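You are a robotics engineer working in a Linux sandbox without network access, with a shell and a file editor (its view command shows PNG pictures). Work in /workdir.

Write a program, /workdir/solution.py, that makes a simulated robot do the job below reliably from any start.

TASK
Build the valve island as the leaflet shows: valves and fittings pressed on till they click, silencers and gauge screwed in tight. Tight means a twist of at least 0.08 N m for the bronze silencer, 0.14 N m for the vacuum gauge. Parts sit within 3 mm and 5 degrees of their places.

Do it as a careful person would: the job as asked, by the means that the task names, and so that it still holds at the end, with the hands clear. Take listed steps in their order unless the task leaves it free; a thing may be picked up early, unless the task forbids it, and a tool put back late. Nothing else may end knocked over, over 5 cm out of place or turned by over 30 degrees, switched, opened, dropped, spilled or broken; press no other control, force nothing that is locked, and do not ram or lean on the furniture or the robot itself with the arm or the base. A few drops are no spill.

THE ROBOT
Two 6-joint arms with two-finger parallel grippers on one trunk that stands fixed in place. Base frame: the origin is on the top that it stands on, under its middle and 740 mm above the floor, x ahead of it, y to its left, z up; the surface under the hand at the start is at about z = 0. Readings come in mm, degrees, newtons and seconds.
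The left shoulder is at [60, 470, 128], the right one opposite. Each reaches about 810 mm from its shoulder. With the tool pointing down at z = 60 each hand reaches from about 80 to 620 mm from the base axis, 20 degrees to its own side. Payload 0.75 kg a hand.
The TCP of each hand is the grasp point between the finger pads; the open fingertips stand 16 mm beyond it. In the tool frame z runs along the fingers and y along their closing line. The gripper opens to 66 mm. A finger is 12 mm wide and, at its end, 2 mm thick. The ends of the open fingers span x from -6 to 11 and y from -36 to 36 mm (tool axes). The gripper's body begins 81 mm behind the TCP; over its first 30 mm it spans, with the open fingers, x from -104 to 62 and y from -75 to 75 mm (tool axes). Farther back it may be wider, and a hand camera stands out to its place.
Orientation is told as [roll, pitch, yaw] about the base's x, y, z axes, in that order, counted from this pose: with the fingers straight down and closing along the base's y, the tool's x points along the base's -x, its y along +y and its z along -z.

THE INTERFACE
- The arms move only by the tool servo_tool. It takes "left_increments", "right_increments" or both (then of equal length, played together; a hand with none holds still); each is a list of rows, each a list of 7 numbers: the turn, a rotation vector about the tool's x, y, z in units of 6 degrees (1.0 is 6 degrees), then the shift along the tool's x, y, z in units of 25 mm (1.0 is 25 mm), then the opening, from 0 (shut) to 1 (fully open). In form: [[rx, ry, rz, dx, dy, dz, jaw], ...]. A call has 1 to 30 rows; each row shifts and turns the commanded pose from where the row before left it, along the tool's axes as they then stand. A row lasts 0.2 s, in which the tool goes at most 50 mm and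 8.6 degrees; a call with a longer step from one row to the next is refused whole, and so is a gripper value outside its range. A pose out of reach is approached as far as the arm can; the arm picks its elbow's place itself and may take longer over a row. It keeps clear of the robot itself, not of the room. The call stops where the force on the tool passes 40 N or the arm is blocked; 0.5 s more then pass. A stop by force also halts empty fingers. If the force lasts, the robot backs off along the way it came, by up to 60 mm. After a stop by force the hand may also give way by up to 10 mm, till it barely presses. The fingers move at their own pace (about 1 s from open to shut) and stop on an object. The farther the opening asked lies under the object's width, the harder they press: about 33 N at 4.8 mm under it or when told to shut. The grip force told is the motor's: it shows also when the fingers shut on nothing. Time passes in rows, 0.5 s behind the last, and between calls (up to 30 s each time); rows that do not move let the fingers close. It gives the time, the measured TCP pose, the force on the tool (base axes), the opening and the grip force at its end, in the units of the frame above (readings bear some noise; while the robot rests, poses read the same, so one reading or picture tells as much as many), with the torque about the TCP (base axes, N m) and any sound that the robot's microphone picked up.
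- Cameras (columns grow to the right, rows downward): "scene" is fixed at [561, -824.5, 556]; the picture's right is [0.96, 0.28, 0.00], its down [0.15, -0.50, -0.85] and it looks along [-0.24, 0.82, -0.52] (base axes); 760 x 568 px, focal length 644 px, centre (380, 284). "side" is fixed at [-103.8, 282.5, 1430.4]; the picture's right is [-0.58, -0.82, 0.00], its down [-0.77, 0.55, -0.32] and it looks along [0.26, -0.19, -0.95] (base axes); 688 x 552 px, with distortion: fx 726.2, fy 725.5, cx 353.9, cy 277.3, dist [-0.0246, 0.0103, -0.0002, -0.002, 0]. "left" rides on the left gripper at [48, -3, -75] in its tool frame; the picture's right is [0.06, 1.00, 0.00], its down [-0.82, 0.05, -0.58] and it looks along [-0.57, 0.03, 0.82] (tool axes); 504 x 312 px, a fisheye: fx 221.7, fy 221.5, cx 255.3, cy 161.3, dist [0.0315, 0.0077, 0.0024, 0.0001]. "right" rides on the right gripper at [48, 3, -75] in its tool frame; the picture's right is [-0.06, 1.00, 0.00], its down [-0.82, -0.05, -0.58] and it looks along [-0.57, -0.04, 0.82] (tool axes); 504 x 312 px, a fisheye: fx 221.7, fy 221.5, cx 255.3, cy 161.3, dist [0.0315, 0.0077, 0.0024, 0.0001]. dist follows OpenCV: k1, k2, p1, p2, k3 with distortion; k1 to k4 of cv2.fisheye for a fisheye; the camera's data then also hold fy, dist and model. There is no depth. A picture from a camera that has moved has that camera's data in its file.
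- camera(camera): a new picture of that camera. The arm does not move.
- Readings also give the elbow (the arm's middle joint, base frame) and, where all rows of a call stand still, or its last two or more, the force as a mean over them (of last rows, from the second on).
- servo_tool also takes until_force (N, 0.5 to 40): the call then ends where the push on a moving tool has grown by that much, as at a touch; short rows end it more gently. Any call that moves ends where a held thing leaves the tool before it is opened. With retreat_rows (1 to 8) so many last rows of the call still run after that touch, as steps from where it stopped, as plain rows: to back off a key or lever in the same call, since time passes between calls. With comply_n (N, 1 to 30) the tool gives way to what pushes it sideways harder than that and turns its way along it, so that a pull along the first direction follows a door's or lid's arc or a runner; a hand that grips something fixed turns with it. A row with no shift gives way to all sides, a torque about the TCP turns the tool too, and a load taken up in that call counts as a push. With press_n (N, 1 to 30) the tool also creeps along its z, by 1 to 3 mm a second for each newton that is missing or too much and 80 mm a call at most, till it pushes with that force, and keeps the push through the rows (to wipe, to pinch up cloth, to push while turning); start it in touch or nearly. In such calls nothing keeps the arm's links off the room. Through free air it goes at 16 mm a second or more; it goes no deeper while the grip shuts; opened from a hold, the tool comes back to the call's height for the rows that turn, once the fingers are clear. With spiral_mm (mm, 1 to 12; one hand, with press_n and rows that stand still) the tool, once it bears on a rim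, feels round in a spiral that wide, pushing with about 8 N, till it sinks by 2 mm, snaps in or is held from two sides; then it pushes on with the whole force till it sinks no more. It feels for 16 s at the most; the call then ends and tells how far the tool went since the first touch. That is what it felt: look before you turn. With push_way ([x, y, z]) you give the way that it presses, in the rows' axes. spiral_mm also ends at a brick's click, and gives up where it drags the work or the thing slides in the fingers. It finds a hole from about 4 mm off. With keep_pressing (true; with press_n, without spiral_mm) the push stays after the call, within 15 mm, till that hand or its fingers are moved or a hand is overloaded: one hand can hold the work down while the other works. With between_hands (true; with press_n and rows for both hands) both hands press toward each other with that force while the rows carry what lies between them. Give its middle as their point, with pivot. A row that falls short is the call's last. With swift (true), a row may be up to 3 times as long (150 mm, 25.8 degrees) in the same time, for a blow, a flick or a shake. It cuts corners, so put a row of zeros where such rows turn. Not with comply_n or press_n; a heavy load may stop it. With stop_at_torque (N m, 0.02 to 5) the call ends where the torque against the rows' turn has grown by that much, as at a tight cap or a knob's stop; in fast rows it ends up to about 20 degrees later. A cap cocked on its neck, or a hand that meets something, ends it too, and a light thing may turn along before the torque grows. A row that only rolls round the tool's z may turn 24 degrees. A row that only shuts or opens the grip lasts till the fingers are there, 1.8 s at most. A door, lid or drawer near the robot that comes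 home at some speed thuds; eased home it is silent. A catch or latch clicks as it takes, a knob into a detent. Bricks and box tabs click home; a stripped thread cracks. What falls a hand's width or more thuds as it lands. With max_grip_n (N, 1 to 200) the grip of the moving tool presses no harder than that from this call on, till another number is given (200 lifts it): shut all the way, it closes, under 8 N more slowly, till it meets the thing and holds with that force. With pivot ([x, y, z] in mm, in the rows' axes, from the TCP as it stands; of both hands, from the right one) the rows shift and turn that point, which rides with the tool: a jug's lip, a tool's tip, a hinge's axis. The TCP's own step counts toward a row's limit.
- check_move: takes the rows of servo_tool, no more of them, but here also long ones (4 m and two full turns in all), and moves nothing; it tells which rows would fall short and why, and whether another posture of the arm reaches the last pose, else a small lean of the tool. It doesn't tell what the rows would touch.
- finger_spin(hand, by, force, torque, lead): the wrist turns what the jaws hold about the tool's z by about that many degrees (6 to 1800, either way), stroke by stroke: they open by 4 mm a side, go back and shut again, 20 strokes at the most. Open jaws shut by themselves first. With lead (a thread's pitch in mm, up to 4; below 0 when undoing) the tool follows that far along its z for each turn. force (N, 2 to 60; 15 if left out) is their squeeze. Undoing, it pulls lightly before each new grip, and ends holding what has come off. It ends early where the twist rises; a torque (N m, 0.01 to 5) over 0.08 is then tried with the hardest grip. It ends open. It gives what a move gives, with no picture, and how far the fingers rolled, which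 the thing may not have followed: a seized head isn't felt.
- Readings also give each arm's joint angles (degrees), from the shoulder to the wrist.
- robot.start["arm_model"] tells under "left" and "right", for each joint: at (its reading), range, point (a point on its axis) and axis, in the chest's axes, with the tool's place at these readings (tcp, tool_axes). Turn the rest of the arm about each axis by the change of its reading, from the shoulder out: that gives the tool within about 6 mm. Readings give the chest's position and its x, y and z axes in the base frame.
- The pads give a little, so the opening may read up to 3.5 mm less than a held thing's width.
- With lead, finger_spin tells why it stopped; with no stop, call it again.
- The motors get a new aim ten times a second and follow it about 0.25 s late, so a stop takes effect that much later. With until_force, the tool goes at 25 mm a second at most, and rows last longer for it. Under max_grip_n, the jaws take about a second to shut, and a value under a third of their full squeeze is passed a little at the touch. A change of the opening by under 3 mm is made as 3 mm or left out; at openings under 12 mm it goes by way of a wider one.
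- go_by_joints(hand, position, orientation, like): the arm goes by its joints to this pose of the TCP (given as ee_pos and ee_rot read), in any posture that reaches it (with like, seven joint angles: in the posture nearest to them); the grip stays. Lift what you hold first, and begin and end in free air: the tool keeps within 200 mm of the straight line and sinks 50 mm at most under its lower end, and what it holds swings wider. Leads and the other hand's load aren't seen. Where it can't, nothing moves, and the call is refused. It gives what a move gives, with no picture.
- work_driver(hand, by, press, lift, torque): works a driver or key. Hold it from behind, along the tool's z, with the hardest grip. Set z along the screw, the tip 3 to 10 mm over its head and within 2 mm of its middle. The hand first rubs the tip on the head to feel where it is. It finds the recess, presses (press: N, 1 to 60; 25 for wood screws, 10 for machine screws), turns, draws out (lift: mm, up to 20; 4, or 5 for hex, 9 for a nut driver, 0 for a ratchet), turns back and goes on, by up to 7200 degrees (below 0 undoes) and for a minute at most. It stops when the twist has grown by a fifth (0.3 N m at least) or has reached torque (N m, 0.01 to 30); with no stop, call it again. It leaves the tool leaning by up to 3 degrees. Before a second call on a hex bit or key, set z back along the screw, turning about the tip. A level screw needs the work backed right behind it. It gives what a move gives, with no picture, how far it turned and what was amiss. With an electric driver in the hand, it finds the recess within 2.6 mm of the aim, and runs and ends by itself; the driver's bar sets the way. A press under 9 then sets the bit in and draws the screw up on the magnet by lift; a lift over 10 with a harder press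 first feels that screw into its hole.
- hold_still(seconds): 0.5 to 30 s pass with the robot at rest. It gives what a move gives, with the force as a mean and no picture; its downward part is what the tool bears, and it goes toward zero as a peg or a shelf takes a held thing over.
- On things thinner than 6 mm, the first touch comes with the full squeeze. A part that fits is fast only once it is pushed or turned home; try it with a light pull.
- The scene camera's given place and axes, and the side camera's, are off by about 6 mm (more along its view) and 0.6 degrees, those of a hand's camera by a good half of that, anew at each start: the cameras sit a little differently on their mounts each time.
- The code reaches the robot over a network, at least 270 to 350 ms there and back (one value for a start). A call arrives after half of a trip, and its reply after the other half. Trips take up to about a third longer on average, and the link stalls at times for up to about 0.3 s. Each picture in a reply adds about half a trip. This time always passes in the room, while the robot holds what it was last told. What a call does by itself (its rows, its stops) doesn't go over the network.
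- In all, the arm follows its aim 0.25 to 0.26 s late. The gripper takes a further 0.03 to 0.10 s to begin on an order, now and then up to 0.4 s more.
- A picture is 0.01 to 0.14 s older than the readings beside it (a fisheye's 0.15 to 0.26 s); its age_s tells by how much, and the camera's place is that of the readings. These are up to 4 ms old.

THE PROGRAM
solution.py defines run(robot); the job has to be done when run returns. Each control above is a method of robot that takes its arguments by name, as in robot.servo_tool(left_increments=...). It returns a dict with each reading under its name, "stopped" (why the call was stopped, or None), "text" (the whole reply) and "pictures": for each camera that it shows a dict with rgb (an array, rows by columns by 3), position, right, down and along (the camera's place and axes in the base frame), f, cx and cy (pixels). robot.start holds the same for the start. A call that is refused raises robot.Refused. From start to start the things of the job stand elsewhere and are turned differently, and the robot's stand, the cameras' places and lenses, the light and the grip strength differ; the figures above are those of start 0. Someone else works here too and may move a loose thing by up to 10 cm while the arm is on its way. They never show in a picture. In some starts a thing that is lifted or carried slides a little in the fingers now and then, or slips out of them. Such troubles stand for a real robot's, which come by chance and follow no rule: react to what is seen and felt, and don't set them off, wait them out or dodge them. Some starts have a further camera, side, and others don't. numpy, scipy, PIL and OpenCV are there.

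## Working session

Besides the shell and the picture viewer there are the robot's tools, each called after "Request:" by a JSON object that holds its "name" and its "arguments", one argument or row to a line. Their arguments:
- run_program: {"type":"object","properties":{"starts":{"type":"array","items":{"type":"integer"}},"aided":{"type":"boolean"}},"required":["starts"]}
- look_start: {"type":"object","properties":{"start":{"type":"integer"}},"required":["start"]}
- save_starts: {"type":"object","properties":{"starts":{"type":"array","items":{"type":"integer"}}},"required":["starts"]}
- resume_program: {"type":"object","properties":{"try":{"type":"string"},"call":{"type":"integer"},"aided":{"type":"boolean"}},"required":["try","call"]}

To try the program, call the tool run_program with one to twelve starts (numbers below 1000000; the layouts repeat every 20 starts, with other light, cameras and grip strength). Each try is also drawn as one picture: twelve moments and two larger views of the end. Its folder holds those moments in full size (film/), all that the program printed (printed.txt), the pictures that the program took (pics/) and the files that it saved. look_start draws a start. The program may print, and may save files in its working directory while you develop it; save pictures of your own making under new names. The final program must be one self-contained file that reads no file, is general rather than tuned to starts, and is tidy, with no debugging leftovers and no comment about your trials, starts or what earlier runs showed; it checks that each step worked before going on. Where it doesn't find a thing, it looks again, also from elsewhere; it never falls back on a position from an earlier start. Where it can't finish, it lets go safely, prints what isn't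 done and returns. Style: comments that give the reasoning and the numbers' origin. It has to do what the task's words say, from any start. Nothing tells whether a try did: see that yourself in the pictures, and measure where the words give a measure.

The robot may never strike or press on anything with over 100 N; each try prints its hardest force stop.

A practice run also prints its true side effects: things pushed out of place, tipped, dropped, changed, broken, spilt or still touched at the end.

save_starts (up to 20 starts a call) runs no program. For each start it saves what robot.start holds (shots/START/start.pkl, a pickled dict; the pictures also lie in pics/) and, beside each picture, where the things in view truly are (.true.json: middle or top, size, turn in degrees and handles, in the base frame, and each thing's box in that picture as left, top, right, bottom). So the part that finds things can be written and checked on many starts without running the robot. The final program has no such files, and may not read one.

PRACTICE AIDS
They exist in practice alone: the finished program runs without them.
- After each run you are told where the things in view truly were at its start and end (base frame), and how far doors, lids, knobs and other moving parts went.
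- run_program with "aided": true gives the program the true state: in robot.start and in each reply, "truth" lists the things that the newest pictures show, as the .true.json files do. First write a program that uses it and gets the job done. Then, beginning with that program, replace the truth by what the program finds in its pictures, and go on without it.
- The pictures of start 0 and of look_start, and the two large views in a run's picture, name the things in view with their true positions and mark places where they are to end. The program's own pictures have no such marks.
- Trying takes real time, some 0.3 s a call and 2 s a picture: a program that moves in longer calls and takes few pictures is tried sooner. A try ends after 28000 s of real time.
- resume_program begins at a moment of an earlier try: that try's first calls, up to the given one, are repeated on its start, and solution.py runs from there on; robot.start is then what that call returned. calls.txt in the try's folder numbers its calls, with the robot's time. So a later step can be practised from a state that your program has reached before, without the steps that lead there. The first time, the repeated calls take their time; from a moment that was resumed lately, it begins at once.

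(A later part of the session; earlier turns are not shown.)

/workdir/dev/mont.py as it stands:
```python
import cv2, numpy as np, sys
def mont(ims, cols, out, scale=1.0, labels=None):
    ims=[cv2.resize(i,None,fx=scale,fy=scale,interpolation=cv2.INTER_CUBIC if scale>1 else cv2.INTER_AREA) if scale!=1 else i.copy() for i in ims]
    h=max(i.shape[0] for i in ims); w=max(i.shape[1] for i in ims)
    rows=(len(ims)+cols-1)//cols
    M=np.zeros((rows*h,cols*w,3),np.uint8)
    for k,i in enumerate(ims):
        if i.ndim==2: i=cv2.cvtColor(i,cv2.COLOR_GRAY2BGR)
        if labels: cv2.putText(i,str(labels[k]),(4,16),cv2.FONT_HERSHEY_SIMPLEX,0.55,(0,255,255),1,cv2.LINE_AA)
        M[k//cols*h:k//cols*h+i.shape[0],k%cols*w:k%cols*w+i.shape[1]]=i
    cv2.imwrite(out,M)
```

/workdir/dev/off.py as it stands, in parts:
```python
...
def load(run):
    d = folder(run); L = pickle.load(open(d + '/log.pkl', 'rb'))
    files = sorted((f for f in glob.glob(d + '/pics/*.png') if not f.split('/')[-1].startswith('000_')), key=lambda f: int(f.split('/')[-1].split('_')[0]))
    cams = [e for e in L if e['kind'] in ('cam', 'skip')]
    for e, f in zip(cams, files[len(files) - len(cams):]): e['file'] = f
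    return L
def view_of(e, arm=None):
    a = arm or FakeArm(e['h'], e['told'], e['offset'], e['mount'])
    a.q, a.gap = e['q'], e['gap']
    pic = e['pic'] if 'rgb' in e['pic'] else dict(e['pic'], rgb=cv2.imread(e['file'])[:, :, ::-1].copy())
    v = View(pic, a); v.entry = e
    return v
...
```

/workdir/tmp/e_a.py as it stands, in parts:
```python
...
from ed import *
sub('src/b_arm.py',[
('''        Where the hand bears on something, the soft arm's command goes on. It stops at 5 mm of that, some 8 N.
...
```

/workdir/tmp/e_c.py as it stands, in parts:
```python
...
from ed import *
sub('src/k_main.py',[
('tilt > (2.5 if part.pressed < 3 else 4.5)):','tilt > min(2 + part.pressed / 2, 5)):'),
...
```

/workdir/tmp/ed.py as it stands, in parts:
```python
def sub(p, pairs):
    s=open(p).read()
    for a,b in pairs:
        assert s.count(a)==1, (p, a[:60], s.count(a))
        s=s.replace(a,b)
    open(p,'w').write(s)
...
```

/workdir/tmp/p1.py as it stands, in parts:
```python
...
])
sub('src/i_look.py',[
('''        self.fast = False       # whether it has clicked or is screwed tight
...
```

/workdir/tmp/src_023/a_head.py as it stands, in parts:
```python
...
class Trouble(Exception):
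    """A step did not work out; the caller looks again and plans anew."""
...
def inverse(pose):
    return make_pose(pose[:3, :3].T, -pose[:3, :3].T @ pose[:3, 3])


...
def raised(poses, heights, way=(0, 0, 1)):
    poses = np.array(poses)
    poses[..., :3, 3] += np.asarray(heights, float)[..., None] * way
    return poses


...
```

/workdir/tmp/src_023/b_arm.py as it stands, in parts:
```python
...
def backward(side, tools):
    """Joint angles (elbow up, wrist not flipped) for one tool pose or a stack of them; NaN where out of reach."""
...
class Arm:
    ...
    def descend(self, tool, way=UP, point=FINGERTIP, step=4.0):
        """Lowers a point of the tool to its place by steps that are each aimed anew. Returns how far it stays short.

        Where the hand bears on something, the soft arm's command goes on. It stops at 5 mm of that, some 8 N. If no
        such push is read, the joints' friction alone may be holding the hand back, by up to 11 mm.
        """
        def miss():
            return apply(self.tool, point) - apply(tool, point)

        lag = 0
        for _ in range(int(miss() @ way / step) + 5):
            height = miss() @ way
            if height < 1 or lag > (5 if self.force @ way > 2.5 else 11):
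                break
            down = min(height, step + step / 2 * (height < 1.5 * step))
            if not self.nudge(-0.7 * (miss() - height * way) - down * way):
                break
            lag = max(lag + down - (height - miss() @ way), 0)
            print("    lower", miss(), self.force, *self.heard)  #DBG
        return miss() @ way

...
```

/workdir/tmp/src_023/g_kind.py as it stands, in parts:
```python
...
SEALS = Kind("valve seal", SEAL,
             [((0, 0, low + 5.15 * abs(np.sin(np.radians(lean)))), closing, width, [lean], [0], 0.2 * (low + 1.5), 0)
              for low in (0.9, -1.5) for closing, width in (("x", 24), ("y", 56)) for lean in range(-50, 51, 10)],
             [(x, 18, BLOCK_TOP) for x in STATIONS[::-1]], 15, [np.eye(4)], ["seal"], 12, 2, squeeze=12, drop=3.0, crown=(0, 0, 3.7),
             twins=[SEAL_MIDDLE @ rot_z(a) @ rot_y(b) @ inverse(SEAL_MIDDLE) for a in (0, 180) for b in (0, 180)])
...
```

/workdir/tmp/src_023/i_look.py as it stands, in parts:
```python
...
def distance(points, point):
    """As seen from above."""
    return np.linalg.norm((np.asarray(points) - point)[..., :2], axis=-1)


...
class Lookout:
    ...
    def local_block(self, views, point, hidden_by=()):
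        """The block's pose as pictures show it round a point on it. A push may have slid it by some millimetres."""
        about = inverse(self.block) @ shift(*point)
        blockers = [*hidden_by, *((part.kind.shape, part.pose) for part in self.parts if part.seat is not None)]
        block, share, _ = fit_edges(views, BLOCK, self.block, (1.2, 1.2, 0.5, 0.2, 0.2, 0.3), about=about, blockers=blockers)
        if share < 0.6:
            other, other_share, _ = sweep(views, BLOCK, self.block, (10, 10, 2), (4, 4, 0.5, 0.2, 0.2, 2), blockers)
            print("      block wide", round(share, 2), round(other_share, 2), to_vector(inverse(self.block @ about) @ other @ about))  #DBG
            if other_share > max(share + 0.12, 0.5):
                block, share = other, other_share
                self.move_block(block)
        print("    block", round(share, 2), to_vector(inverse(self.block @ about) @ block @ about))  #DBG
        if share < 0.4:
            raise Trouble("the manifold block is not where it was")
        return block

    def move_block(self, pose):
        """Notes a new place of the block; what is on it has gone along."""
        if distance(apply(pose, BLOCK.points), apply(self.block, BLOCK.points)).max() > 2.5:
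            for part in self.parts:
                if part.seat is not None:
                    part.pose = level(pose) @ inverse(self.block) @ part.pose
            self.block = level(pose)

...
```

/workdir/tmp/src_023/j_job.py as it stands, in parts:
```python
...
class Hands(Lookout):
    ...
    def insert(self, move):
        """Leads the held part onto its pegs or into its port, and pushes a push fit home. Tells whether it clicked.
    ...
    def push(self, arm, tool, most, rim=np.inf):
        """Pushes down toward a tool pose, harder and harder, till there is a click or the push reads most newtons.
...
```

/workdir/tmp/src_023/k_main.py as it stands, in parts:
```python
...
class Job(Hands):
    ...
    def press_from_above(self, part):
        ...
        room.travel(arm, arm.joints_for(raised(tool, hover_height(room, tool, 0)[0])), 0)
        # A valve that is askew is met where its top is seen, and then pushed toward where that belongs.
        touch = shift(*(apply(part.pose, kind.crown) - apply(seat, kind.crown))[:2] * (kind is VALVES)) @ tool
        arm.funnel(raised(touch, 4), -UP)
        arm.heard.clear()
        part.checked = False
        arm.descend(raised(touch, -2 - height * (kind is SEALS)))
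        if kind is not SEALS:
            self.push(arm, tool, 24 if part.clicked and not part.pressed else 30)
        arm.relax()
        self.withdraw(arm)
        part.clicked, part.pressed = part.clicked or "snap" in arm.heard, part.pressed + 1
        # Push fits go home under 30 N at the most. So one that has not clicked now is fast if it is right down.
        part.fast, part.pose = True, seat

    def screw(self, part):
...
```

```bash
cd /workdir && cat > tmp/q11.py <<'E'
import sys; sys.path.insert(0,'dev')
from off import *
L=load('023_start63')
cams=[e for e in L if e['kind']=='cam' and 'insert' in e['tag']]
e=cams[1]; name,held,goal=e['held']; tool=goal@inverse(held)
print(e['h'],e['q'],e['clock'])
for h in (0,3,17,30,45):
    print(h, backward(e['h'],raised(tool,h))-e['offset'])
V=view_of(e)
for c in [c for c in L if c['kind']=='call' and e['clock']-1<c['reply']['clock']<e['clock']+15]: print(c['reply']['clock'],c['tag'][:3],c['q'],c['reply']['stopped'], 'out of reach' in c['reply']['text'])
e2=[c for c in L if c['kind']=='cam' and c['clock']>e['clock']][0]
name,held,goal=e2['held']
E
python3 tmp/q11.py; grep -n "def allows" -A22 src/e_room.py
```

```text
left [ 54.71  50.52  36.09   4.91  86.07 -29.38] 428.9
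0 [ 54.69  51.58  42.85   5.06  79.32 -29.45]
3 [ 54.69  51.51  42.41   5.05  79.82 -29.42]
17 [ 54.69  51.3   40.13   5.03  82.3  -29.27]
30 [ 54.69  51.31  37.62   5.01  84.8  -29.12]
45 [ 54.69  51.68  34.06   5.    87.99 -28.93]
428.9 ['play', 'follow', 'swing'] [ 54.71  50.52  36.09   4.91  86.07 -29.38] None False
431.3 ['resync', 'funnel', 'insert'] [ 54.72  50.5   36.2    4.92  85.99 -29.38] None False
432.3 ['play', 'relax', 'empty_hands'] [ 54.72  50.48  36.26   4.92  85.95 -29.38] None False
433.3 ['play', 'relax', 'empty_hands'] [  5.95 -27.65 114.97   4.22  90.59   6.9 ] None False
435.7 ['play', 'follow', 'glide'] [ 54.73  52.22  28.07   4.8   92.44 -28.95] None False
439.0 ['play', 'follow', 'swing'] [70.27 32.9  80.13  0.77 65.18 10.32] None False
441.6 ['play', 'follow', 'glide'] [70.85 29.24 89.15 -1.05 52.55 11.92] None False
442.9 ['play', 'nudge', 'descend'] [70.97 29.49 89.48 -1.08 51.66 12.14] None False
79:    def allows(self, arm, q):
80-        return ((q >= JOINT_LOW) & (q <= JOINT_HIGH)).all(-1) & self.knee_is_free(arm, q)
81-
82-    def grade(self, tools, width):
83-        """For each tool pose the best grade of clearance (0 for none) that it keeps while it closes on a width."""
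84-        grades = np.where(self.clear(tools, width, self.GRADES[0]), 0, -1)
85-        for number, margins in enumerate(self.GRADES):
86-            left = np.flatnonzero(grades == number)
87-            grades[left] += self.clear(tools[left], opening(width, number + 1), margins)
88-        return grades.clip(0)
89-
90-    def route(self, arm, goal, gaps, load):
91-        """The joint angles to pass on the way to goal: while rising as far as is needed, crossing, and coming down."""
92-        def is_clear(start, end, margins, skip=0):
93-            count = int(np.abs((end - start) * [1, 1, 1, 0.5, 0.5, 0.3]).max() / 1.5) + 2 + skip
94-            path = np.linspace(start, end, count)[skip:]
95-            tools = np.array([forward(arm.side, q + arm.offset) for q in path])
96-            return self.knee_is_free(arm, path[2:-2]).all() and all(self.clear(tools, gap, margins, load).all() for gap in gaps)
97-
98-        def lifted(q):
99-            """The postures straight above q; where the arm can't keep the tool's lean, shoulder or elbow lift it."""
100-            tool, found = forward(arm.side, q + arm.offset), {0: q}
101-            for lift in (20, 40, 70, 110, 160, 230):
```

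```bash
cd /workdir && cat > tmp/q12.py <<'E'
import sys,glob; sys.path.insert(0,'dev')
from off import *
for d in sorted(glob.glob('runs/%s_*'%sys.argv[1])):
    L=load(d[5:]); last=None
    for e in L:
        if e['kind']=='cam' and e['truth']:
            b=[t for t in e['truth'] if t['name']=='manifold block']
            if b:
                c=np.r_[b[0]['centre'][:2],b[0]['yaw']]
                if last is not None and np.abs(c-last).max()>1.5: print(d[-2:],e['clock'],e['tag'][:4],c-last)
                last=c
E
python3 tmp/q12.py 023; python3 tmp/q12.py 022; tail -45 runs/023_start68/printed.txt | cut -c1-150 | head -44
```

```text
68 1930.4 ['glance', 'new', 'bring', 'assemble'] [-3. -4.  1.]
    lower [-0.66 -0.46  5.34] [-0.5 -0.5  1.1]
    lower [-0.12 -0.24  0.4 ] [-0.2  0.9  1.9]
    shut 40.7 42 [-0.17 -0.27  0.27]
    in hand 1.2 [0.15 0.1  0.68] tilt 0.9 40.7
    in hand 1.04 [-0.    0.09  0.05] tilt 0.4 40.7
    block 0.91 [-0.12 -3.69  0.17 -0.01 -0.02  0.38]
      funnel [ 0.61  0.62 -0.95] [ 0.24 -0.27  0.01]
    lower [ 0.14 -0.13  3.57] [3.7 4.5 3.4]
    lower [ 0.32 -0.13  3.54] [ 2.4  4.6 11.2]
    lower [ 0.37 -0.16  3.51] [ 1.5  1.7 14.2]
    block 0.9 [-0.24 -3.43  0.08 -0.03 -0.01  0.32]
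    on seat vacuum gauge 1 1.06 [ 0.09  0.09  3.51  0.36 -0.21 30.39]
    TRUE glance [380.0, -77.0, 51.0] tilt 0
  [call 1117 pic 216]
    block 0.96 [ 0.33 -3.89 -0.06 -0.12  0.05  0.87]
      funnel [ 0.12 -0.03  0.07] [-0.32  0.22  0.04]
SCREW vacuum gauge right 160 [0.94 0.62 2.89] t 2093.8
    stroke 160 41.2 -0.01 [-1.44 -0.06  0.52] [-2.6 -2.   3. ]
    back 0.02 [-1.25  0.2   1.25]
    stroke 160 41.4 0.06 [-0.37  0.18  0.76] [0.5 0.3 0.2]
    back -0.01 [0.47 1.4  3.28]
    stroke 160 41.4 0.03 [-0.83 -0.08 -1.1 ] [-0.7 -0.1 -0.9]
    back 0.03 [-0.22  0.1   0.49]
    stroke 160 41.4 0.02 [-0.63  0.16 -0.91] [ 0.2  1.2 -0.7]
    back -0.04 [0.47 0.58 1.55]
    stroke 160 41.4 0.02 [-0.63  0.07  0.37] [-1.7 -0.8  0.8]
    back 0.02 [0.96 1.15 4.28]
    stroke 160 41.4 0.03 [-0.89  0.06 -0.08] [-0.7 -1.7  0.2]
    back -0.03 [0.17 0.9  4.15]
    stroke 80 41.2 0.03 [-0.54  0.1  -1.8 ] [-0.6  1.3  0.6]
    back 0.01 [-0.64 -0.16  1.59]
      tighten 1048 -0.01
      tighten 1056 0.04
      tighten 1064 0.06
      tighten 1072 0.17
      tighten 1080 0.22
      tighten 1088 0.25
      tighten 1096 0.73
    block 0.68 [-0.15 -3.7   0.2  -0.03 -0.06  0.62]
    on seat vacuum gauge 1 1.06 [ 0.01 -0.05  0.67  0.22 -0.33 29.72]
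    TRUE glance [380.0, -77.0, 48.0] tilt 0
  [call 1179 pic 218]
The valve island is built.
cpu 286.39595354 clock 2184.5
```

```bash
cd /workdir && sed -n 490,545p runs/023_start68/printed.txt | cut -c1-150
```

```text
    lower [-0.12 -0.59  1.13] [-3.3  2.7  8.5]
    block 0.92 [-0.07  0.84 -0.02  0.03  0.07 -0.05]
    on seat bronze silencer 1 0.97 [ 0.65 -0.38  0.35 -0.5  -0.73 -8.7 ]
    TRUE glance [427.0, 167.0, 53.0] tilt 0
  [call 947 pic 198]
    block 0.96 [-0.61  0.17  0.31 -0.08  0.1  -0.11]
      funnel [-0.02  0.25  0.44] [-0.16 -0.   -0.01]
SCREW bronze silencer left 320 [-0.24 -0.77  0.1 ] t 1774.1
    stroke 320 18.6 0.03 [ 0.67 -0.19 -1.82] [ 3.4 -1.5  2.2]
    back -0.01 [ 1.   -0.34 -0.49]
    stroke 320 18.4 -0.02 [ 0.95 -0.31 -1.85] [ 1.6 -0.7 -0.9]
    back 0.02 [ 1.44 -0.84  0.43]
    stroke 320 18.4 -0.0 [ 0.71 -0.27 -3.15] [ 0.  -0.4 -0.2]
    back -0.01 [ 0.95 -0.7   0.01]
    stroke 80 18.6 0.06 [-0.18 -0.92 -2.84] [-4.6  3.7  3.7]
      tighten 1048 0.02
      tighten 1056 0.07
      tighten 1064 0.05
      tighten 1072 0.14
      tighten 1080 0.13
      tighten 1088 0.16
      tighten 1096 0.23
    block 0.9 [-0.25  0.12 -0.07  0.06 -0.01  0.09]
    on seat bronze silencer 1 0.76 [ -0.12   0.63   0.48   1.89   0.02 -13.06]
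    TRUE glance [427.0, 167.0, 50.0] tilt 0
  [call 987 pic 200]
    examine bronze silencer 0.88 [ 423.23 -294.76   20.1 ] 0.5
      near right tray 0.68 [-0.78 -0.2   1.4 ]
MOVE bronze silencer 1 right seat cost 14.5 19 31 leans [41. 50.] t 1850.1
    hover 1.11 1.2
      funnel [ 0.63 -0.25  0.25] [-0.68  0.05 -0.19]
    lower [ 0.47 -0.45  7.36] [-0.2  0.1  1.2] snap
    lower [ 0.24 -0.64  3.24] [0.8 0.9 1.3] snap
    lower [ 0.19  0.87 -0.68] [0.3 0.9 0.8] snap
    shut 18.6 19 [-0.47  0.52 -1.51]
    in hand 1.12 [-1.27  0.01  0.43] tilt 1.1 18.6
    in hand 1.1 [ 0.1  -0.07  0.4 ] tilt 0.3 18.6
    block 0.73 [-0.72 -0.15  0.04 -0.04 -0.07  0.09]
      funnel [-0.52  0.18 -2.24] [-0.07  0.73 -0.42]
    lower [0.35 0.42 6.82] [1.7 3.8 4.2]
    lower [0.54 0.65 6.44] [1.3 1.4 3.1]
    seek 1924.3 ['ch: [-4.4, -3.4, -0.7]'] False
    after seek [-3.58 -2.69  2.56] [ 0.  -0.3  0.3]
      block wide 0.44 0.28 [ 1.25  4.81 -0.13 -0.03  0.02  2.25]
    block 0.44 [-0.52 -0.03 -0.17  0.02  0.04 -0.02]
    on seat bronze silencer 1 0.8 [ 0.54  0.28  1.16  1.58 -0.68 18.34]
    TRUE glance [367.0, 168.0, 53.0] tilt 0
  [call 1030 pic 207]
    block 0.6 [-3.83 -0.41 -0.05 -0.    0.09  0.06]
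      funnel [-0.39 -0.34 -0.33] [ 0.14 -0.09  0.12]
SCREW bronze silencer left 320 [-0.37  0.5   0.79] t 1953.4
    stroke 320 18.4 0.0 [-1.81 -3.09 -1.11] [ 1.4 -3.5  4.1]
    back -0.00 [-1.54 -3.37  0.22]
    stroke 320 18.4 0.0 [-0.68 -3.3  -0.71] [-0.4 -1.1  0.2]
    back 0.02 [-0.31 -3.55  1.56]
    stroke 320 18.4 0.02 [-0.92 -3.16 -0.97] [-2.1 -1.3 -0.9]
```

```bash
cd /workdir && for r in 022 023; do for f in runs/${r}_*/printed.txt; do awk -v f=${f:5:11} '/^MOVE/{m=$2" "$3} /lower|push [0-9]/{l=$0} /    seek/{s=$0; getline; print f, substr(m,1,8), "|", l, "|", substr(s,10), "|", substr($0,15)}' $f; done; done | sed 's/  */ /g; s/_start/ /' | cut -c1-170
```

```text
022 54 push-in | lower [0.32 0.38 7.46] [ -5.6 -10.4 9.9] | 1676.4 ['ch: [-0.2, -0.3, -5.3]'] True | [0.14 0.48 1.83] [-0.2 -0.5 1.7]
022 55 push-in | lower [ 0.91 -0.46 8.19] [0.6 0.2 5. ] | 1348.5 ['uch: [-0.8, 1.3, -7.8]'] True | [ 2.11 -1.59 2.1 ] [-1.4 3.1 -0.6]
022 56 push-in | lower [ 0.26 -0.32 7.66] [-3.8 1.9 7.3] | 1386.0 ['uch: [-0.3, 0.5, -6.0]'] True | [0.12 0.25 1.55] [ 0. -0.7 0.7]
022 56 push-in | lower [ 1.07 -0.29 8.5 ] [-1.8 2.5 5.3] | 1519.2 ['uch: [-0.6, 0.7, -6.7]'] True | [0.08 0. 1.55] [-1. 1.4 0.5]
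022 57 vacuum g | lower [2.28 2.82 7.78] [3.2 7.1 6.3] | 2472.3 ['ch: [-2.7, -3.0, -4.8]'] True | [0.49 1. 3.14] [-1.7 -3.5 -2.4]
022 58 bronze s | lower [-0.57 0.02 8.14] [-1.4 -1.2 4.8] | 1782.0 ['uch: [1.8, -0.2, -5.5]'] True | [3.34 0.53 2.39] [ 0.9 -1.6 -2.7]
022 58 bronze s | lower [1.1 1.19 6.8 ] [ 1.4 1.9 -0.2] | 1944.5 ['uch: [0.4, -0.6, -3.6]'] True | [2.68 0.14 2.7 ] [ 1.1 0.3 -1.4]
022 59 push-in | lower [-0.18 -0.56 7.65] [-7.6 7.2 12.8] | 1725.8 ['uch: [0.9, -0.7, -4.0]'] True | [ 0.96 -0.8 1.72] [-0.3 0.1 2.6]
022 59 bronze s | lower [0.82 0.93 6.2 ] [-3.5 -3. 10. ] | 2462.1 ['ch: [-1.5, -0.6, -0.3]'] False | [-0.59 -0.22 2.91] [-1.1 -1.7 1. ]
022 60 push-in | lower [ 0.45 -0.29 8.21] [-3.9 2.1 9.5] | 1176.7 ['uch: [-0.3, 0.1, -6.0]'] True | [ 0.1 -0.37 2.27] [-0.4 0.6 1.6]
022 61 bronze s | lower [ 2.95 -0.6 8.16] [1.6 2.5 8.8] | 1852.2 ['uch: [-6.0, 1.4, -5.1]'] True | [-0.18 -0.48 3.16] [-0.7 -0.1 -0.8]
022 61 bronze s | lower [-0.14 -0.68 6.21] [-6.9 5.7 14.5] | 2098.4 ['ouch: [0.6, 0.5, -1.0]'] False | [-0.31 -0.35 2.37] [-1. -0.3 1.2]
023 63 push-in | lower [ 1.35 -1.16 9.41] [-1.3 -0.3 8.8] | 1716.1 ['uch: [-1.3, 1.7, -8.3]'] True | [ 0.15 -0.1 1.05] [-0.9 0.7 1.9]
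023 64 push-in | lower [ 1.88 -0.75 9.47] [-1.8 0.3 5.9] | 1447.8 ['uch: [-1.7, 1.3, -8.4]'] True | [0.31 0.01 1.25] [-0.1 1.5 0.9]
023 65 push-in | lower [ 0.36 -1.5 9.02] [-1.1 0.3 4.9] | 1876.0 ['uch: [-0.3, 1.5, -7.8]'] True | [ 0.43 -0.28 1.49] [-0.4 -0.8 2.1]
023 66 bronze s | lower [-0.11 -1.64 8.51] [-3.5 2.6 8.8] | 1856.1 ['uch: [-0.1, 0.4, -2.4]'] True | [-0.73 -1.77 6.32] [-2.6 1.5 -1.3]
023 67 solenoid | push 22 [-0.18 0.48 8.62] [ 3.3 6.4 16.5] set() | 1316.8 ['ch: [-0.3, -0.7, -5.1]'] True | [0.45 1.75 4.63] [ 0.3 -0.2 -0.5]
023 67 push-in | lower [-0.02 -0.93 9.83] [-5.1 4.1 10. ] | 1836.6 ['uch: [-0.9, 0.5, -6.7]'] True | [-1.26 -0.43 2.33] [-0.4 -0.3 0.1]
023 68 push-in | lower [ 0.46 -0.89 8.71] [-5.4 0.1 9.5] | 1268.7 ['uch: [-0.9, 1.4, -7.2]'] True | [-0.74 -0.37 1.72] [0.9 3.6 0.7]
023 68 bronze s | lower [0.54 0.65 6.44] [1.3 1.4 3.1] | 1924.3 ['ch: [-4.4, -3.4, -0.7]'] False | [-3.58 -2.69 2.56] [ 0. -0.3 0.3]
023 69 push-in | lower [-0.02 0.68 8.1 ] [-3.9 -2.4 10.3] | 1586.4 ['uch: [-0.8, 0.4, -2.9]'] False | [-0.11 0.96 -0.16] [-1. -1.8 3.9]
023 70 push-in | lower [ 0.28 -1.49 9.03] [-2.8 0.4 7.4] | 1463.6 ['uch: [-0.6, 1.1, -6.9]'] True | [-0.24 -0.67 1.72] [0.1 3.6 1. ]
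```

```bash
cd /workdir && cat > tmp/e_d.py <<'E'
import sys; sys.path.insert(0,'tmp')
from ed import *
sub('src/b_arm.py',[('(5 if self.force @ way > 2.5 else 11)','(5 if self.force @ way > 4.5 else 11)')])
sub('src/k_main.py',[
('''            self.push(arm, tool, 24 if part.clicked and not part.pressed else 30)
''','''            self.push(arm, tool, (24 if part.clicked else 30) + 5 * bool(part.pressed))
'''),
('''        # Push fits go home under 30 N at the most. So one that has not clicked now is fast if it is right down.
        part.fast, part.pose = True, seat
''','''        # Push fits go home under 30 N at the most. One that has borne 35 N without a click is fast if it is right down.
        part.fast, part.pose = kind is SEALS or part.clicked or part.pressed > 1, seat
''')])
sub('src/i_look.py',[
('''                block, share = other, other_share
                self.move_block(block)
''','''                block, share = other, other_share
'''),
('''            raise Trouble("the manifold block is not where it was")
        return block
''','''            raise Trouble("the manifold block is not where it was")
        if share > 0.5 and distance((block @ about)[:3, 3], point) > 2.5:
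            self.move_block(block)
        return block
''')])
E
python3 tmp/e_d.py; cat src/c_model.py
```

```text
# ---------------------------------------------------------------- shapes

class Solid:
    """A convex prism along z, with the colour that it has in pictures. A round one shows no upright creases."""

    def __init__(self, outline, low, high, colour, is_round=False):
        self.outline, self.low, self.high = np.array(outline, float), low, high
        self.flat = high - low < 0.1        # a mere mark on a face: it looks up, or down if it lies at or under z = 0
        self.colour, self.is_round = colour, is_round
        along = unit(np.roll(self.outline, -1, 0) - self.outline)
        sides = np.c_[along[:, 1], -along[:, 0], np.zeros(len(along))]
        self.normals = np.vstack([sides, [0, 0, 1], [0, 0, -1]])
        self.depths = np.r_[(sides[:, :2] * self.outline).sum(1), high, -low]
        self.corners = np.array([(x, y, z) for z in (low, high) for x, y in self.outline])

    def edge_samples(self, spacing):
        """Rows of: point, tangent, the normals of the two faces that meet there, and whether it is a crease."""
        rows, count = [], len(self.outline)
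        for i, corner in enumerate(self.outline):
            following = self.outline[(i + 1) % count]
            edges = [((*corner, self.high), (*following, self.high), count, True),
                     ((*corner, self.low), (*following, self.low), count + 1, True),
                     ((*corner, self.low), (*corner, self.high), (i - 1) % count, not self.is_round)]
            if self.flat:
                edges = [edges[self.high <= 0]]
            elif self.colour == "bronze":       # so speckled that only its outline against the background can be told
                edges = [(*edge[:3], False) for edge in edges[::2]]
            for start, end, other, crease in edges:
                start, end = np.array(start), np.array(end)
                n = max(1, round(np.linalg.norm(end - start) / spacing))
                rows += [np.r_[start + (end - start) * (k + 0.5) / n, unit(end - start), self.normals[i],
                               self.normals[other], crease] for k in range(n)]
        return np.array(rows)


def box(x0, x1, y0, y1, low, high, colour):
    return Solid([(x0, y0), (x1, y0), (x1, y1), (x0, y1)], low, high, colour)


def rod(radius, low, high, colour, x=0.0, y=0.0, sides=20):
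    angles = np.arange(sides) * 2 * np.pi / sides
    return Solid(np.c_[x + radius * np.cos(angles), y + radius * np.sin(angles)], low, high, colour, sides > 8)


def mark(radius, z, x=0.0, y=0.0, colour="hole"):
    return rod(radius, z - 0.01, z, colour, x, y, 14 if radius < 8 else 32)


def rounded_plate(half_x, half_y, radius, thickness, colour):
    angles = np.radians([90 * quarter + step for quarter in range(4) for step in (0, 30, 60, 90)])
    middles = np.repeat([(1, 1), (-1, 1), (-1, -1), (1, -1)], 4, 0) * [half_x - radius, half_y - radius]
    return Solid(middles + radius * np.c_[np.cos(angles), np.sin(angles)], 0, thickness, colour, True)


class Shape:
    """Solids in one frame, with points on their edges to be found in pictures."""

    def __init__(self, solids, spacing=1.5):
        self.solids = solids
        samples = [s.edge_samples(max(spacing, np.ptp(s.outline, axis=0).max() / 50)) for s in solids]
        self.owner = np.concatenate([np.full(len(rows), i) for i, rows in enumerate(samples)])
        rows = np.vstack(samples)
        self.points, self.tangents, self.face_a, self.face_b = (rows[:, i:i + 3] for i in (0, 3, 6, 9))
        self.flat = np.array([s.flat for s in solids])[self.owner]
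        self.speckled = np.array([s.colour == "bronze" for s in solids])[self.owner]
        self.crease = rows[:, 12] > 0

    def inside(self, points, margin):
        """For each solid, which points lie within margin of it."""
        return np.array([(points @ s.normals.T - s.depths).max(1) < margin for s in self.solids])

    def patches(self, count):
        """About count like patches of the surface: their middles, normals, colours and area."""
        random, found = np.random.default_rng(0), []
        bodies = [s for s in self.solids if not s.flat]
        for solid in bodies:
            hull = ConvexHull(solid.corners)
            corners = solid.corners[hull.simplices]
            areas = np.linalg.norm(np.cross(corners[:, 1] - corners[:, 0], corners[:, 2] - corners[:, 0]), axis=1)
            pick = random.choice(len(areas), int(hull.area), p=areas / areas.sum())     # one to a square millimetre
            points = (random.dirichlet([1, 1, 1], len(pick))[..., None] * corners[pick]).sum(1)
            normals, colours = hull.equations[pick, :3], np.full(len(pick), solid.colour, object)
            for other, covered in zip(self.solids, self.inside(points + 0.1 * normals, 0.0) | self.inside(points, 0.02)
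                                      & np.array([[s.flat] for s in self.solids])):
                colours[covered] = other.colour if other.flat else None
            found += [row for row in zip(points, normals, colours) if row[2]]
        points, normals, colours = (np.array(column) for column in zip(*found))
        chosen, apart = [], np.full(len(points), np.inf)
        while len(chosen) < count:
            chosen.append(apart.argmax())
            apart = np.minimum(apart, np.linalg.norm(points + 2 * normals - (points + 2 * normals)[chosen[-1]], axis=1))
        nearest = np.linalg.norm((points + 2 * normals)[:, None] - (points + 2 * normals)[chosen], axis=2).argmin(1)
        return points[chosen], normals[chosen], colours[chosen], np.bincount(nearest, minlength=count)

    def hides(self, points, eye, owner=None):
        """Which points lie behind one of the solids (other than their own) as seen from eye."""
        hidden = np.zeros(len(points), bool)
        for i, solid in enumerate(self.solids):
            if not solid.flat:
                rate = (eye - points) @ solid.normals.T + 1e-9
                cross = (solid.depths - 0.15 - points @ solid.normals.T) / rate
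                inside = (np.where(rate < 0, cross, 0).max(1).clip(0) < np.where(rate > 0, cross, 1).min(1).clip(None, 1))
                hidden |= inside if owner is None else inside & (owner != i)
        return hidden

    def seen_from(self, eye):
        """The indices of the edge points that show from eye."""
        a, b = (((eye - self.points) * face).sum(1) > 0 for face in (self.face_a, self.face_b))
        end_on = np.abs((unit(eye - self.points) * self.tangents).sum(1)) > 0.96
        shown = np.flatnonzero(np.where(self.flat, b, (a != b) | (a & b & self.crease)) & ~end_on)
        return shown[~self.hides(self.points[shown], eye, self.owner[shown])]


# The manifold block, measured in pictures from all sides. Its x runs along it toward the robot's right, its y away
# from the robot, and z = 0 is the bench.
BLOCK_TOP = 35.0
STATIONS = (-66.0, -22.0, 22.0, 66.0)
FITTING_ROW, THICK_ROW, THIN_ROW = -36.0, 2.0, 34.0
SILENCER_PORTS, GAUGE_PORT = ((-122.0, 28.0), (-122.0, -28.0)), (122.0, 0.0)
BLOCK = Shape([box(-159.4, 159.4, -64.7, 64.7, 2.8, 7.3, "plate"), box(-145, 145, -55, 55, 7.3, BLOCK_TOP, "metal")]
              + [rod(4.15, BLOCK_TOP, 48.8, "brass", x, THICK_ROW, 14) for x in STATIONS]
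              + [rod(2.8, BLOCK_TOP, 48.8, "brass", x, THIN_ROW, 12) for x in STATIONS]
              + [mark(4.3, BLOCK_TOP, x, FITTING_ROW) for x in STATIONS]
              + [mark(5.1, BLOCK_TOP, x, y) for x, y in (*SILENCER_PORTS, GAUGE_PORT)], 2.0)

# The parts, measured in close views. Each has z up as it is fitted, and its origin in the face that it is seated on.
SEAL = Shape([rounded_plate(12, 28, 4.4, 3.7, "seal")] + [mark(5.15, z, 0, y) for y in (-16, 16) for z in (0, 3.7)])
VALVE = Shape([box(-10.8, 10.8, -27.9, 27.9, 0, 30, "white"), box(-10.5, 10.5, 2.8, 27.6, 30, 53.5, "black"),
               rod(3.4, 30, 32.3, "blue", 0, -16, 10), mark(5.8, 0, 0, -16), mark(3.8, 0, 0, 16)])
FITTING = Shape([rod(3.75, -9.3, 0, "brass"), rod(7.9, 0, 17, "metal"), rod(7, 17, 20.8, "blue"), mark(3, 20.8)], 1.2)
SILENCER = Shape([rod(4.4, -8, 0, "brass"), rod(11.6, 0, 8, "brass", sides=6), rod(9.6, 8, 37.8, "bronze")])
GAUGE = Shape([rod(4.3, -7.8, 0, "brass"), rod(8.05, 0, 13.8, "brass", sides=6), rod(20.7, 13.8, 34, "black", sides=36),
               mark(18.8, 34, colour="white")])


def tray(radius, bore, places):
    """A kit's tray with its row of sockets, in a frame that is turned like the block's."""
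    return Shape([box(-119.5, 119.5, -129.5, 129.5, 0, 8, "tray")]
                 + [solid for x in places for solid in (rod(radius, 8, 21.5, "tray", x, -50), mark(bore, 21.5, x, -50))], 3.0)


# What else stands on the bench, in a row with the block: the shape that shows, what stands on that (the bars under
# the seals, the cloth, the hoses), and about how far to the block's left it is to be sought.
FURNITURE = {
    "tote": (Shape([rounded_plate(105, 149.5, 8, 90, "tote")], 4.0), [box(-85, 85, -130, 130, 0, 115, "tote")], -580),
    "right tray": (tray(9.3, 5.6, (-75, -10, 70)), [], -315),
    "left tray": (tray(8, 4.6, (-84, -28, 28, 84)), [box(x - 5, x + 5, 35, 85, 8, 16, "tray") for x in (-84, -28, 28, 84)], 315),
    "hose tray": (Shape([box(-108, 108, -154.5, 154.5, 0, 7, "tray")], 4.0), [box(-100, 100, -140, 145, 0, 22, "tray")], 580),
}

# The leaflet's board, with its origin in the middle of its lower edge. It leans back to 60 degrees.
LEAFLET = Shape([box(-211.5, 211.5, 0, 302, 0.01, 0.02, "white")], 6.0)
LEAFLET_LEAN = shift(z=4) @ rot_z(-90) @ rot_x(60)


def slabs(*sections):
    """The corners of a body that is given by rectangles (z, x0, x1, y0, y1)."""
    return np.array([(x, y, z) for z, x0, x1, y0, y1 in sections for x in (x0, x1) for y in (y0, y1)], float)


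def skin(corners, spacing):
    """Points about spacing apart all over the convex hull of some corners."""
    points = [corners]
    for a, b, c in corners[ConvexHull(corners).simplices]:
        n = int(2 * max(np.linalg.norm(b - a), np.linalg.norm(c - a), np.linalg.norm(c - b)) / spacing) + 1
        i, j = np.tril_indices(n + 1)
        points.append(a + np.outer(n - i, b - a) / n + np.outer(j, c - a) / n)
    points = np.vstack(points)
    return np.vstack([corners, points[np.unique(np.round(points / spacing), axis=0, return_index=True)[1]]])


# The gripper in the tool's frame, measured with the hand cameras. A finger's y counts from half the opening; the
# fingers are wedges that meet at their tips.
FINGER = [slabs((15.5, -1.7, 8.6, 0, 2), (-20, -15, 15.5, 3.7, 19), (-37, -21.5, 18.5, 5.4, 26)),
          slabs((-37, -21.5, 19, 5.4, 26), (-43, -23.5, 25.5, 6, 28.5), (-50, -25, 27, 6.7, 28.5), (-58, -25, 23, 7.5, 29)),
          slabs((-57, -25, 19, 7.5, 29), (-80, -25, 19, 7.5, 40))]
FINGER_EDGES = (((7.0, 0.08, 15.2), (-0.2, 0.08, 15.4), 8), ((-2.6, 0.33, 13.0), (-24.1, 6.3, -45.5), 24),
                ((8.5, 2.95, 13.1), (15.15, 17.75, -20.5), 20))       # from, to, number of points
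HAND = [slabs((-78, -33, 27, -73, 73), (-105, -33, 27, -73, 73)),                                   # rail
        slabs((-68, 52, 54, -12, 12), (-80, 27, 63, -12, 12), (-93, 27, 50, -12, 12)),              # camera
        slabs((-94, -105, -103, -22, 22), (-116, -115, -35, -22, 22), (-136, -80, -35, -22, 22)),   # bracket
        slabs((-100, -42, 20, -25, 25), (-140, -42, 42, -42, 42), (-228, -36, 36, -36, 36))]        # wrist
FINGER_SKIN = np.vstack([skin(corners, spacing) for corners, spacing in zip(FINGER, (4, 6, 8))])
HAND_SKIN = np.vstack([skin(corners, spacing) for corners, spacing in zip(HAND, (10, 8, 10, 18))])


def both_fingers(points, gap):
    return [(points + [0, gap / 2, 0]) * [1, side, 1] for side in (-1, 1)]
```

```bash
cd /workdir && cat > tmp/q13.py <<'E'
import re,glob,sys,numpy as np
A=[]
for f in sorted(glob.glob('runs/02[23]_*/printed.txt')):
    for l in open(f):
        if l.startswith('    block 0') or l.startswith('    block 1'):
            v=[float(x) for x in re.findall(r'-?\d+\.?\d*',l)]; A.append(v)
            if np.hypot(v[1],v[2])>2.2 or v[0]<0.5: print(f[5:16],l.strip())
A=np.array(A); print(len(A), np.percentile(np.hypot(A[:,1],A[:,2]),[50,90,99]), np.percentile(A[:,0],[1,5,10,50]))
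E
python3 tmp/q13.py
```

```text
022_start60 block 0.48 [-0.29  0.88  0.28 -0.01 -0.04  0.04]
022_start60 block 0.4 [ 0.23  0.62  0.2   0.   -0.02  0.02]
023_start63 block 0.47 [-0.6   0.36  0.53 -0.01  0.07  0.03]
023_start64 block 0.48 [-0.92 -1.38 -0.25 -0.2  -0.02 -0.07]
023_start68 block 0.44 [-0.52 -0.03 -0.17  0.02  0.04 -0.02]
023_start68 block 0.6 [-3.83 -0.41 -0.05 -0.    0.09  0.06]
023_start68 block 0.84 [-4.6  -3.18 -0.13 -0.04  0.07  0.96]
023_start68 block 0.91 [-0.12 -3.69  0.17 -0.01 -0.02  0.38]
023_start68 block 0.9 [-0.24 -3.43  0.08 -0.03 -0.01  0.32]
023_start68 block 0.96 [ 0.33 -3.89 -0.06 -0.12  0.05  0.87]
023_start68 block 0.68 [-0.15 -3.7   0.2  -0.03 -0.06  0.62]
828 [0.4884158  1.04410608 2.06004427] [0.5327 0.61   0.64   0.77  ]
```

```bash
cd /workdir && cat src/d_view.py
```

```text
# ---------------------------------------------------------------- pictures

def sample(image, pixels):
    """The image at pixels of any shape, interpolated."""
    flat = np.asarray(pixels, np.float32).reshape(-1, 2)
    padded = np.pad(flat, ((0, -len(flat) % 1024 + (0 if len(flat) else 1024)), (0, 0))).reshape(-1, 1024, 2)
    values = cv2.remap(image, padded, None, cv2.INTER_LINEAR, borderMode=cv2.BORDER_REPLICATE)
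    return values.reshape(-1, *image.shape[2:])[:len(flat)].reshape(*np.shape(pixels)[:-1], *image.shape[2:])


class View:
    """A hand camera's picture with the pose that it was taken from."""

    def __init__(self, picture, arm):
        self.arm, self.q, self.gap = arm, arm.q.copy(), arm.gap
        self.rgb = picture["rgb"]
        self.focal, self.centre = np.array([picture["f"], picture["fy"]]), np.array([picture["cx"], picture["cy"]])
        self.dist = picture["dist"]
        self.update()

    @property
    @lru_cache(12)
    def image(self):
        """The picture with its grain smoothed out. It takes 2 MB, so only the latest few are kept."""
        return cv2.GaussianBlur(self.rgb.astype(np.float32), (0, 0), 0.7)

    def update(self):
        """Works out the camera's pose, and where the fingers show, from the arm's newest calibration."""
        self.tool = forward(self.arm.side, self.q + self.arm.offset)
        self.camera, self.layers = self.tool @ self.arm.mount, None
        rows, columns = np.indices(self.rgb.shape[:2])
        # The fisheye's image circle fades out beyond 246 px.
        inside = np.hypot(columns - self.centre[0], rows - self.centre[1]) < 246
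        inside[[0, 1, -2, -1]] = False
        fingers = np.zeros(self.rgb.shape[:2], np.uint8)
        for part in FINGER:
            for corners in both_fingers(part, self.gap):
                self.paint(fingers, apply(self.tool, corners), 1)
        self.free = inside & (cv2.dilate(fingers, np.ones((5, 5))) == 0)

    def paint(self, canvas, corners, value):
        """Fills in where a convex body shows."""
        local = apply(inverse(self.camera), corners)
        local[:, 2] = np.maximum(local[:, 2], 2)
        rim = local[cv2.convexHull(np.float32(local[:, :2] / local[:, 2:]), returnPoints=False)[:, 0]]
        rim = rim[:, None] + (np.roll(rim, -1, 0) - rim)[:, None] * np.arange(0, 1, 0.125)[:, None]
        cv2.fillPoly(canvas, [np.int32(self.pixels(rim.reshape(-1, 3)) * 8)], value, shift=3)

    def bend(self, angle):
        square = angle * angle
        return 1 + square * (self.dist[0] + square * (self.dist[1] + square * (self.dist[2] + square * self.dist[3])))

    def pixels(self, points):
        """Where points given in the camera's frame show."""
        radius = np.hypot(points[..., 0], points[..., 1]) + 1e-9
        angle = np.arctan2(radius, points[..., 2])
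        return points[..., :2] * (angle * self.bend(np.minimum(angle, 1.4)) / radius)[..., None] * self.focal + self.centre

    def project(self, points):
        return self.pixels(apply(inverse(self.camera), points))

    def rays(self, pixels):
        """The directions in the base frame that pixels look along."""
        flat = (np.asarray(pixels, float) - self.centre) / self.focal
        radius = np.linalg.norm(flat, axis=-1) + 1e-9
        angle = radius
        for _ in range(6):
            angle = radius / self.bend(angle)
        rays = np.concatenate([flat * (np.sin(angle) / radius)[..., None], np.cos(angle)[..., None]], -1)
        return rays @ self.camera[:3, :3].T

    def is_free(self, pixels):
        return sample(self.free * np.uint8(255), pixels) > 252

    def outline(self, shape, pose, blockers=()):
        """The shape's edge points that can be seen: their indices, pixels and outward unit normals in the picture."""
        local = inverse(self.camera) @ pose
        shown = shape.seen_from(inverse(local)[:3, 3])
        points = shape.points[shown]
        pixels = self.pixels(apply(local, points))
        along, out = (unit(self.pixels(apply(local, points + 0.5 * way[shown])) - pixels)
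                      for way in (shape.tangents, shape.face_a + shape.face_b))
        normals = np.c_[-along[:, 1], along[:, 0]]
        normals[(normals * out).sum(1) < 0] *= -1
        keep = self.is_free(pixels)
        for other, other_pose in blockers:
            keep &= ~other.hides(apply(inverse(other_pose) @ pose, points), apply(inverse(other_pose), self.camera[:3, 3]))
        return shown[keep], pixels[keep], normals[keep]

    def find_edges(self, pixels, normals, reach, speckled=False):
        """For each pixel the offset of the likeliest edge along its normal, and a weight from the edge's strength.

        On a speckled thing only such an edge counts as has calm beyond it.
        """
        steps = np.arange(-reach - 1, reach + 1.01, 0.5)
        line = pixels[:, None] + steps[:, None] * normals[:, None]
        across = np.c_[-normals[:, 1], normals[:, 0]][:, None]
        colours = sum(sample(self.image, line + k * across) for k in (-1, 0, 1)) / 3
        # Grain grows with the root of the brightness, so edges are weighed against that.
        slope = np.linalg.norm(colours[:, 2:] - colours[:, :-2], axis=2) * 10 / np.sqrt(colours.mean(2)[:, 1:-1] + 20)
        before, here, after = slope[:, :-2], slope[:, 1:-1], slope[:, 2:]
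        steps = steps[2:-2]
        merit = np.where((here >= after) & (here > before), np.minimum(here, 25 + 0.1 * here), 0)
        calm = np.ones_like(merit)
        if np.any(speckled):
            beyond = line[speckled, 2:-2] + 3.5 * normals[speckled, None]
            patch = np.array([sample(self.image, beyond + i * normals[speckled, None] + j * across[speckled])
                              for i in (-1, 1) for j in (-3, -1, 1, 3)])
            unrest = np.linalg.norm(patch.std(0), axis=-1) * 10 / np.sqrt(patch.mean((0, -1)) + 20)
            calm[speckled] = 1 / (1 + (unrest / 9) ** 4)
        merit *= calm * np.exp(-0.5 * (steps / (0.7 * reach)) ** 2)
        best = merit.argmax(1)
        a, b, c, calm = (values[np.arange(len(pixels)), best] for values in (before, here, after, calm))
        offset = steps[best] + 0.5 * np.clip(0.5 * (a - c) / np.minimum(a - 2 * b + c, -1e-6), -1, 1)
        return offset, np.where(merit.max(1) > 0, calm * np.clip((b - 3) / 12, 0, 1), 0)


def fit_edges(views, shape, pose, spread, reaches=(6, 4, 3, 2, 1.5), about=np.eye(4), blockers=(), prior=None):
    """Moves a shape till its edges lie on those of the pictures.

    spread is how far the pose may stray from prior (or from where it starts), along and round the axes of about,
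    which is a pose in the shape's frame. Returns the pose, the share of the edge points that were found within a
    pixel, and the pose's covariance.
    """
    back = inverse(about)
    pose, prior = pose @ about, (pose if prior is None else prior) @ about
    stiffness = np.diag(2 / np.array(spread, float) ** 2)
    for reach in reaches:
        found = []
        for view in views:
            shown, pixels, normals = view.outline(shape, pose @ back, blockers)
            if len(shown) >= 8:
                offset, weight = view.find_edges(pixels, normals, reach, shape.speckled[shown])
                found.append((view, apply(back, shape.points[shown]), normals, (pixels * normals).sum(1) + offset, weight))
        if not found:
            return pose @ back, 0.0, np.eye(6) * 1e4

        def misses(pose):
            return np.concatenate([goal - (view.project(apply(pose, points)) * normals).sum(1)
                                   for view, points, normals, goal, _ in found])

        weight = np.concatenate([entry[4] for entry in found])
        miss = misses(pose)
        slopes = np.stack([(miss - misses(pose @ nudge)) / 0.01 for nudge in NUDGES], 1)
        for _ in range(3):
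            trust = weight / (1 + (miss / (0.25 * reach + 0.1)) ** 2)
            pose = pose @ from_vector(np.linalg.solve(
                slopes.T @ (slopes * trust[:, None]) + stiffness,
                slopes.T @ (trust * miss) - stiffness @ to_vector(inverse(prior) @ pose)))
            miss = misses(pose)
    # Edges are found to 0.3 px, but neighbouring points err alike, so each counts as if it erred by a whole pixel.
    return (pose @ back, float((weight * (np.abs(miss) < 1)).mean()),
            np.linalg.inv(slopes.T @ (slopes * trust[:, None]) + 1e-4 * np.eye(6)))


NUDGES = [from_vector(0.01 * row) for row in np.eye(6)]


def best_views(views, shape, pose, count=8):
    """The pictures that show most of a shape's edges, and from nearest."""
    def worth(view):
        points = apply(pose, shape.points[view.outline(shape, pose)[0]])
        return (1 / ((points - view.camera[:3, 3]) ** 2).sum(1)).sum()

    return sorted(views, key=worth, reverse=True)[:count]


def edge_maps(view):
    """For eight directions, how strongly a picture changes that way near each pixel."""
    slope_x, slope_y = (cv2.Sobel(view.image, -1, *order) / 8 for order in ((1, 0), (0, 1)))
    level = np.sqrt(view.image.mean(2) + 20) / 10
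    maps = np.stack([cv2.GaussianBlur(np.minimum(np.linalg.norm(slope_x * np.cos(a) + slope_y * np.sin(a), axis=2) / level, 8)
                                      * view.free, (0, 0), 2.2) for a in np.arange(8) * np.pi / 8])
    return maps - 0.6 * maps.mean(0)        # clutter has edges every way, and so scores little


def sweep(views, shape, pose, spans, spread, blockers=()):
    """Finds a big thing that stands on the bench, within spans (x, y and turn) of pose. Returns what fit_edges does.

    All places are tried in steps of 5 mm and 2 degrees, and the five where most edges show are fitted.
    """
    xs, ys, turns = (np.arange(-span, span + 0.1, step) for span, step in zip(spans, (5, 5, 2)))
    places = np.stack(np.meshgrid(xs, ys, 0, indexing="ij"), -1).reshape(-1, 3)
    scores = np.zeros((len(turns), len(places)))
    for view in views:
        maps, to_camera = edge_maps(view), inverse(view.camera)
        moves = np.float32(places @ to_camera[:3, :3].T)[:, None]
        for row, turn in zip(scores, turns):
            local = to_camera @ turned(pose, turn)
            shown = shape.seen_from(inverse(local)[:3, 3])
            shown = shown[::len(shown) // 150 + 1]
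            points = apply(local, shape.points[shown])
            along = view.pixels(points + shape.tangents[shown] @ local[:3, :3].T) - view.pixels(points)
            way = np.round(np.arctan2(along[:, 0], -along[:, 1]) / np.pi * 8).astype(int) % 8
            pixels = (view.pixels(np.float32(points) + moves) + 0.5).astype(int)
            row += maps[way, pixels[..., 1].clip(0, maps.shape[1] - 1), pixels[..., 0].clip(0, maps.shape[2] - 1)].sum(1)
    scores = scores.reshape(len(turns), len(xs), len(ys))
    peaks = np.argwhere(scores == maximum_filter(scores, 3))
    return max((fit_edges(views, shape, shift(xs[i], ys[j]) @ turned(pose, turns[k]), spread, (7, 6, 5, 4, 3, 2, 2, 1.5),
                          blockers=blockers) for k, i, j in peaks[np.argsort(-scores[tuple(peaks.T)])[:5]]),
               key=lambda fit: fit[1])


def find_mount(views):
    """The camera's pose in the tool's frame, from where the fingers' dark edges show in an arm's pictures."""
    told = views[0].arm.told_mount
    points = np.vstack([np.linspace(start, end, count) for start, end, count in FINGER_EDGES])
    ahead = points + np.vstack([np.tile(unit(np.subtract(end, start)), (count, 1)) for start, end, count in FINGER_EDGES])
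    outward = np.tile(np.repeat([-1, -1, 1], [count for _, _, count in FINGER_EDGES]), 2) * np.repeat([1, -1], len(points))

    def edges(view, x):
        here, there = (view.pixels(apply(inverse(told @ from_vector(x)), np.vstack(both_fingers(p, view.gap))))
                       for p in (points, ahead))
        return here, unit(there - here)[:, ::-1] * [-1, 1] * outward[:, None]

    def contrast(x):
        pairs = [(view, *edges(view, x)) for view in views[:3]]
        return sum(np.minimum(sample(view.image, pixels + 2 * normals) - sample(view.image, pixels - 2 * normals), 40).sum()
                   for view, pixels, normals in pairs)

    grid = [np.r_[dx, dy, dz, 0, 0, 0] for dx in np.arange(-6, 7) for dy in np.arange(-6, 7, 1.5) for dz in (-4, 0, 4)]
    x = max(grid, key=contrast)
    for reach in (6, 4, 3, 2, 1.5):
        found = []
        for view in views:
            pixels, normals = edges(view, x)
            offset, weight = view.find_edges(pixels, normals, reach)
            found.append((view, normals, (pixels * normals).sum(1) + offset, weight * (pixels[:, 1] < 305)))
        x = least_squares(lambda x: np.concatenate(
            [weight * (goal - (edges(view, x)[0] * normals).sum(1)) for view, normals, goal, weight in found]
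            + [x / [20, 20, 20, 0.4, 0.4, 0.4]]), x, loss="cauchy", f_scale=0.2 * reach, xtol=1e-4).x
    return told @ from_vector(x)


def calibrate(arms, sightings, block):
    """Finds each arm's joint offsets and camera mount, and the block's place, from sightings of the block.

    sightings has for each view the block's pose in its camera's frame and that pose's covariance. The block lies level
    on the bench, which ties all to the base frame. Returns the block's pose and each sighting's miss in standard
    deviations.
    """
    def unpack(x):
        return ({arm: (x[12 * i:12 * i + 6], arm.told_mount @ from_vector(x[12 * i + 6:12 * i + 12]))
                 for i, arm in enumerate(arms)}, shift(x[-3], x[-2]) @ rot_z(x[-1]))

    # On top of a sighting's own error comes that of the readings, some 0.3 mm and 0.06 degrees at the block.
    scales = [np.linalg.inv(np.linalg.cholesky(covariance + np.diag([0.3] * 3 + [0.06] * 3) ** 2))
              for _, covariance in sightings.values()]

    def misses(x):
        state, place = unpack(x)
        return np.array([scale @ to_vector(inverse(forward(view.arm.side, view.q + state[view.arm][0])
                                                   @ state[view.arm][1] @ seen) @ place)
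                         for (view, (seen, _)), scale in zip(sightings.items(), scales)])

    def finger_misses(x):
        state, _ = unpack(x)
        return np.concatenate([to_vector(shift(*-FINGERTIP) @ state[arm][1] @ inverse(arm.finger_mount) @ shift(*FINGERTIP))
                               / [0.3, 0.15, 0.5, 0.3, 0.6, 0.3] for arm in arms])

    spread = np.tile([1.5, 1, 1, 3, 3, 3, 4, 4, 4, 0.35, 0.35, 0.35], len(arms))
    start = np.concatenate([np.r_[arm.offset, to_vector(inverse(arm.told_mount) @ arm.mount)] for arm in arms]
                           + [block[:2, 3], [heading(block[:3, 0])]])
    x = least_squares(lambda x: np.r_[misses(x).ravel(), finger_misses(x), x[:-3] / spread], start, loss="soft_l1",
                      f_scale=2.0, xtol=1e-5, ftol=1e-4).x
    state, place = unpack(x)
    for arm in arms:
        arm.offset, arm.mount = state[arm]
    return place, np.sqrt((misses(x) ** 2).mean(1))
```

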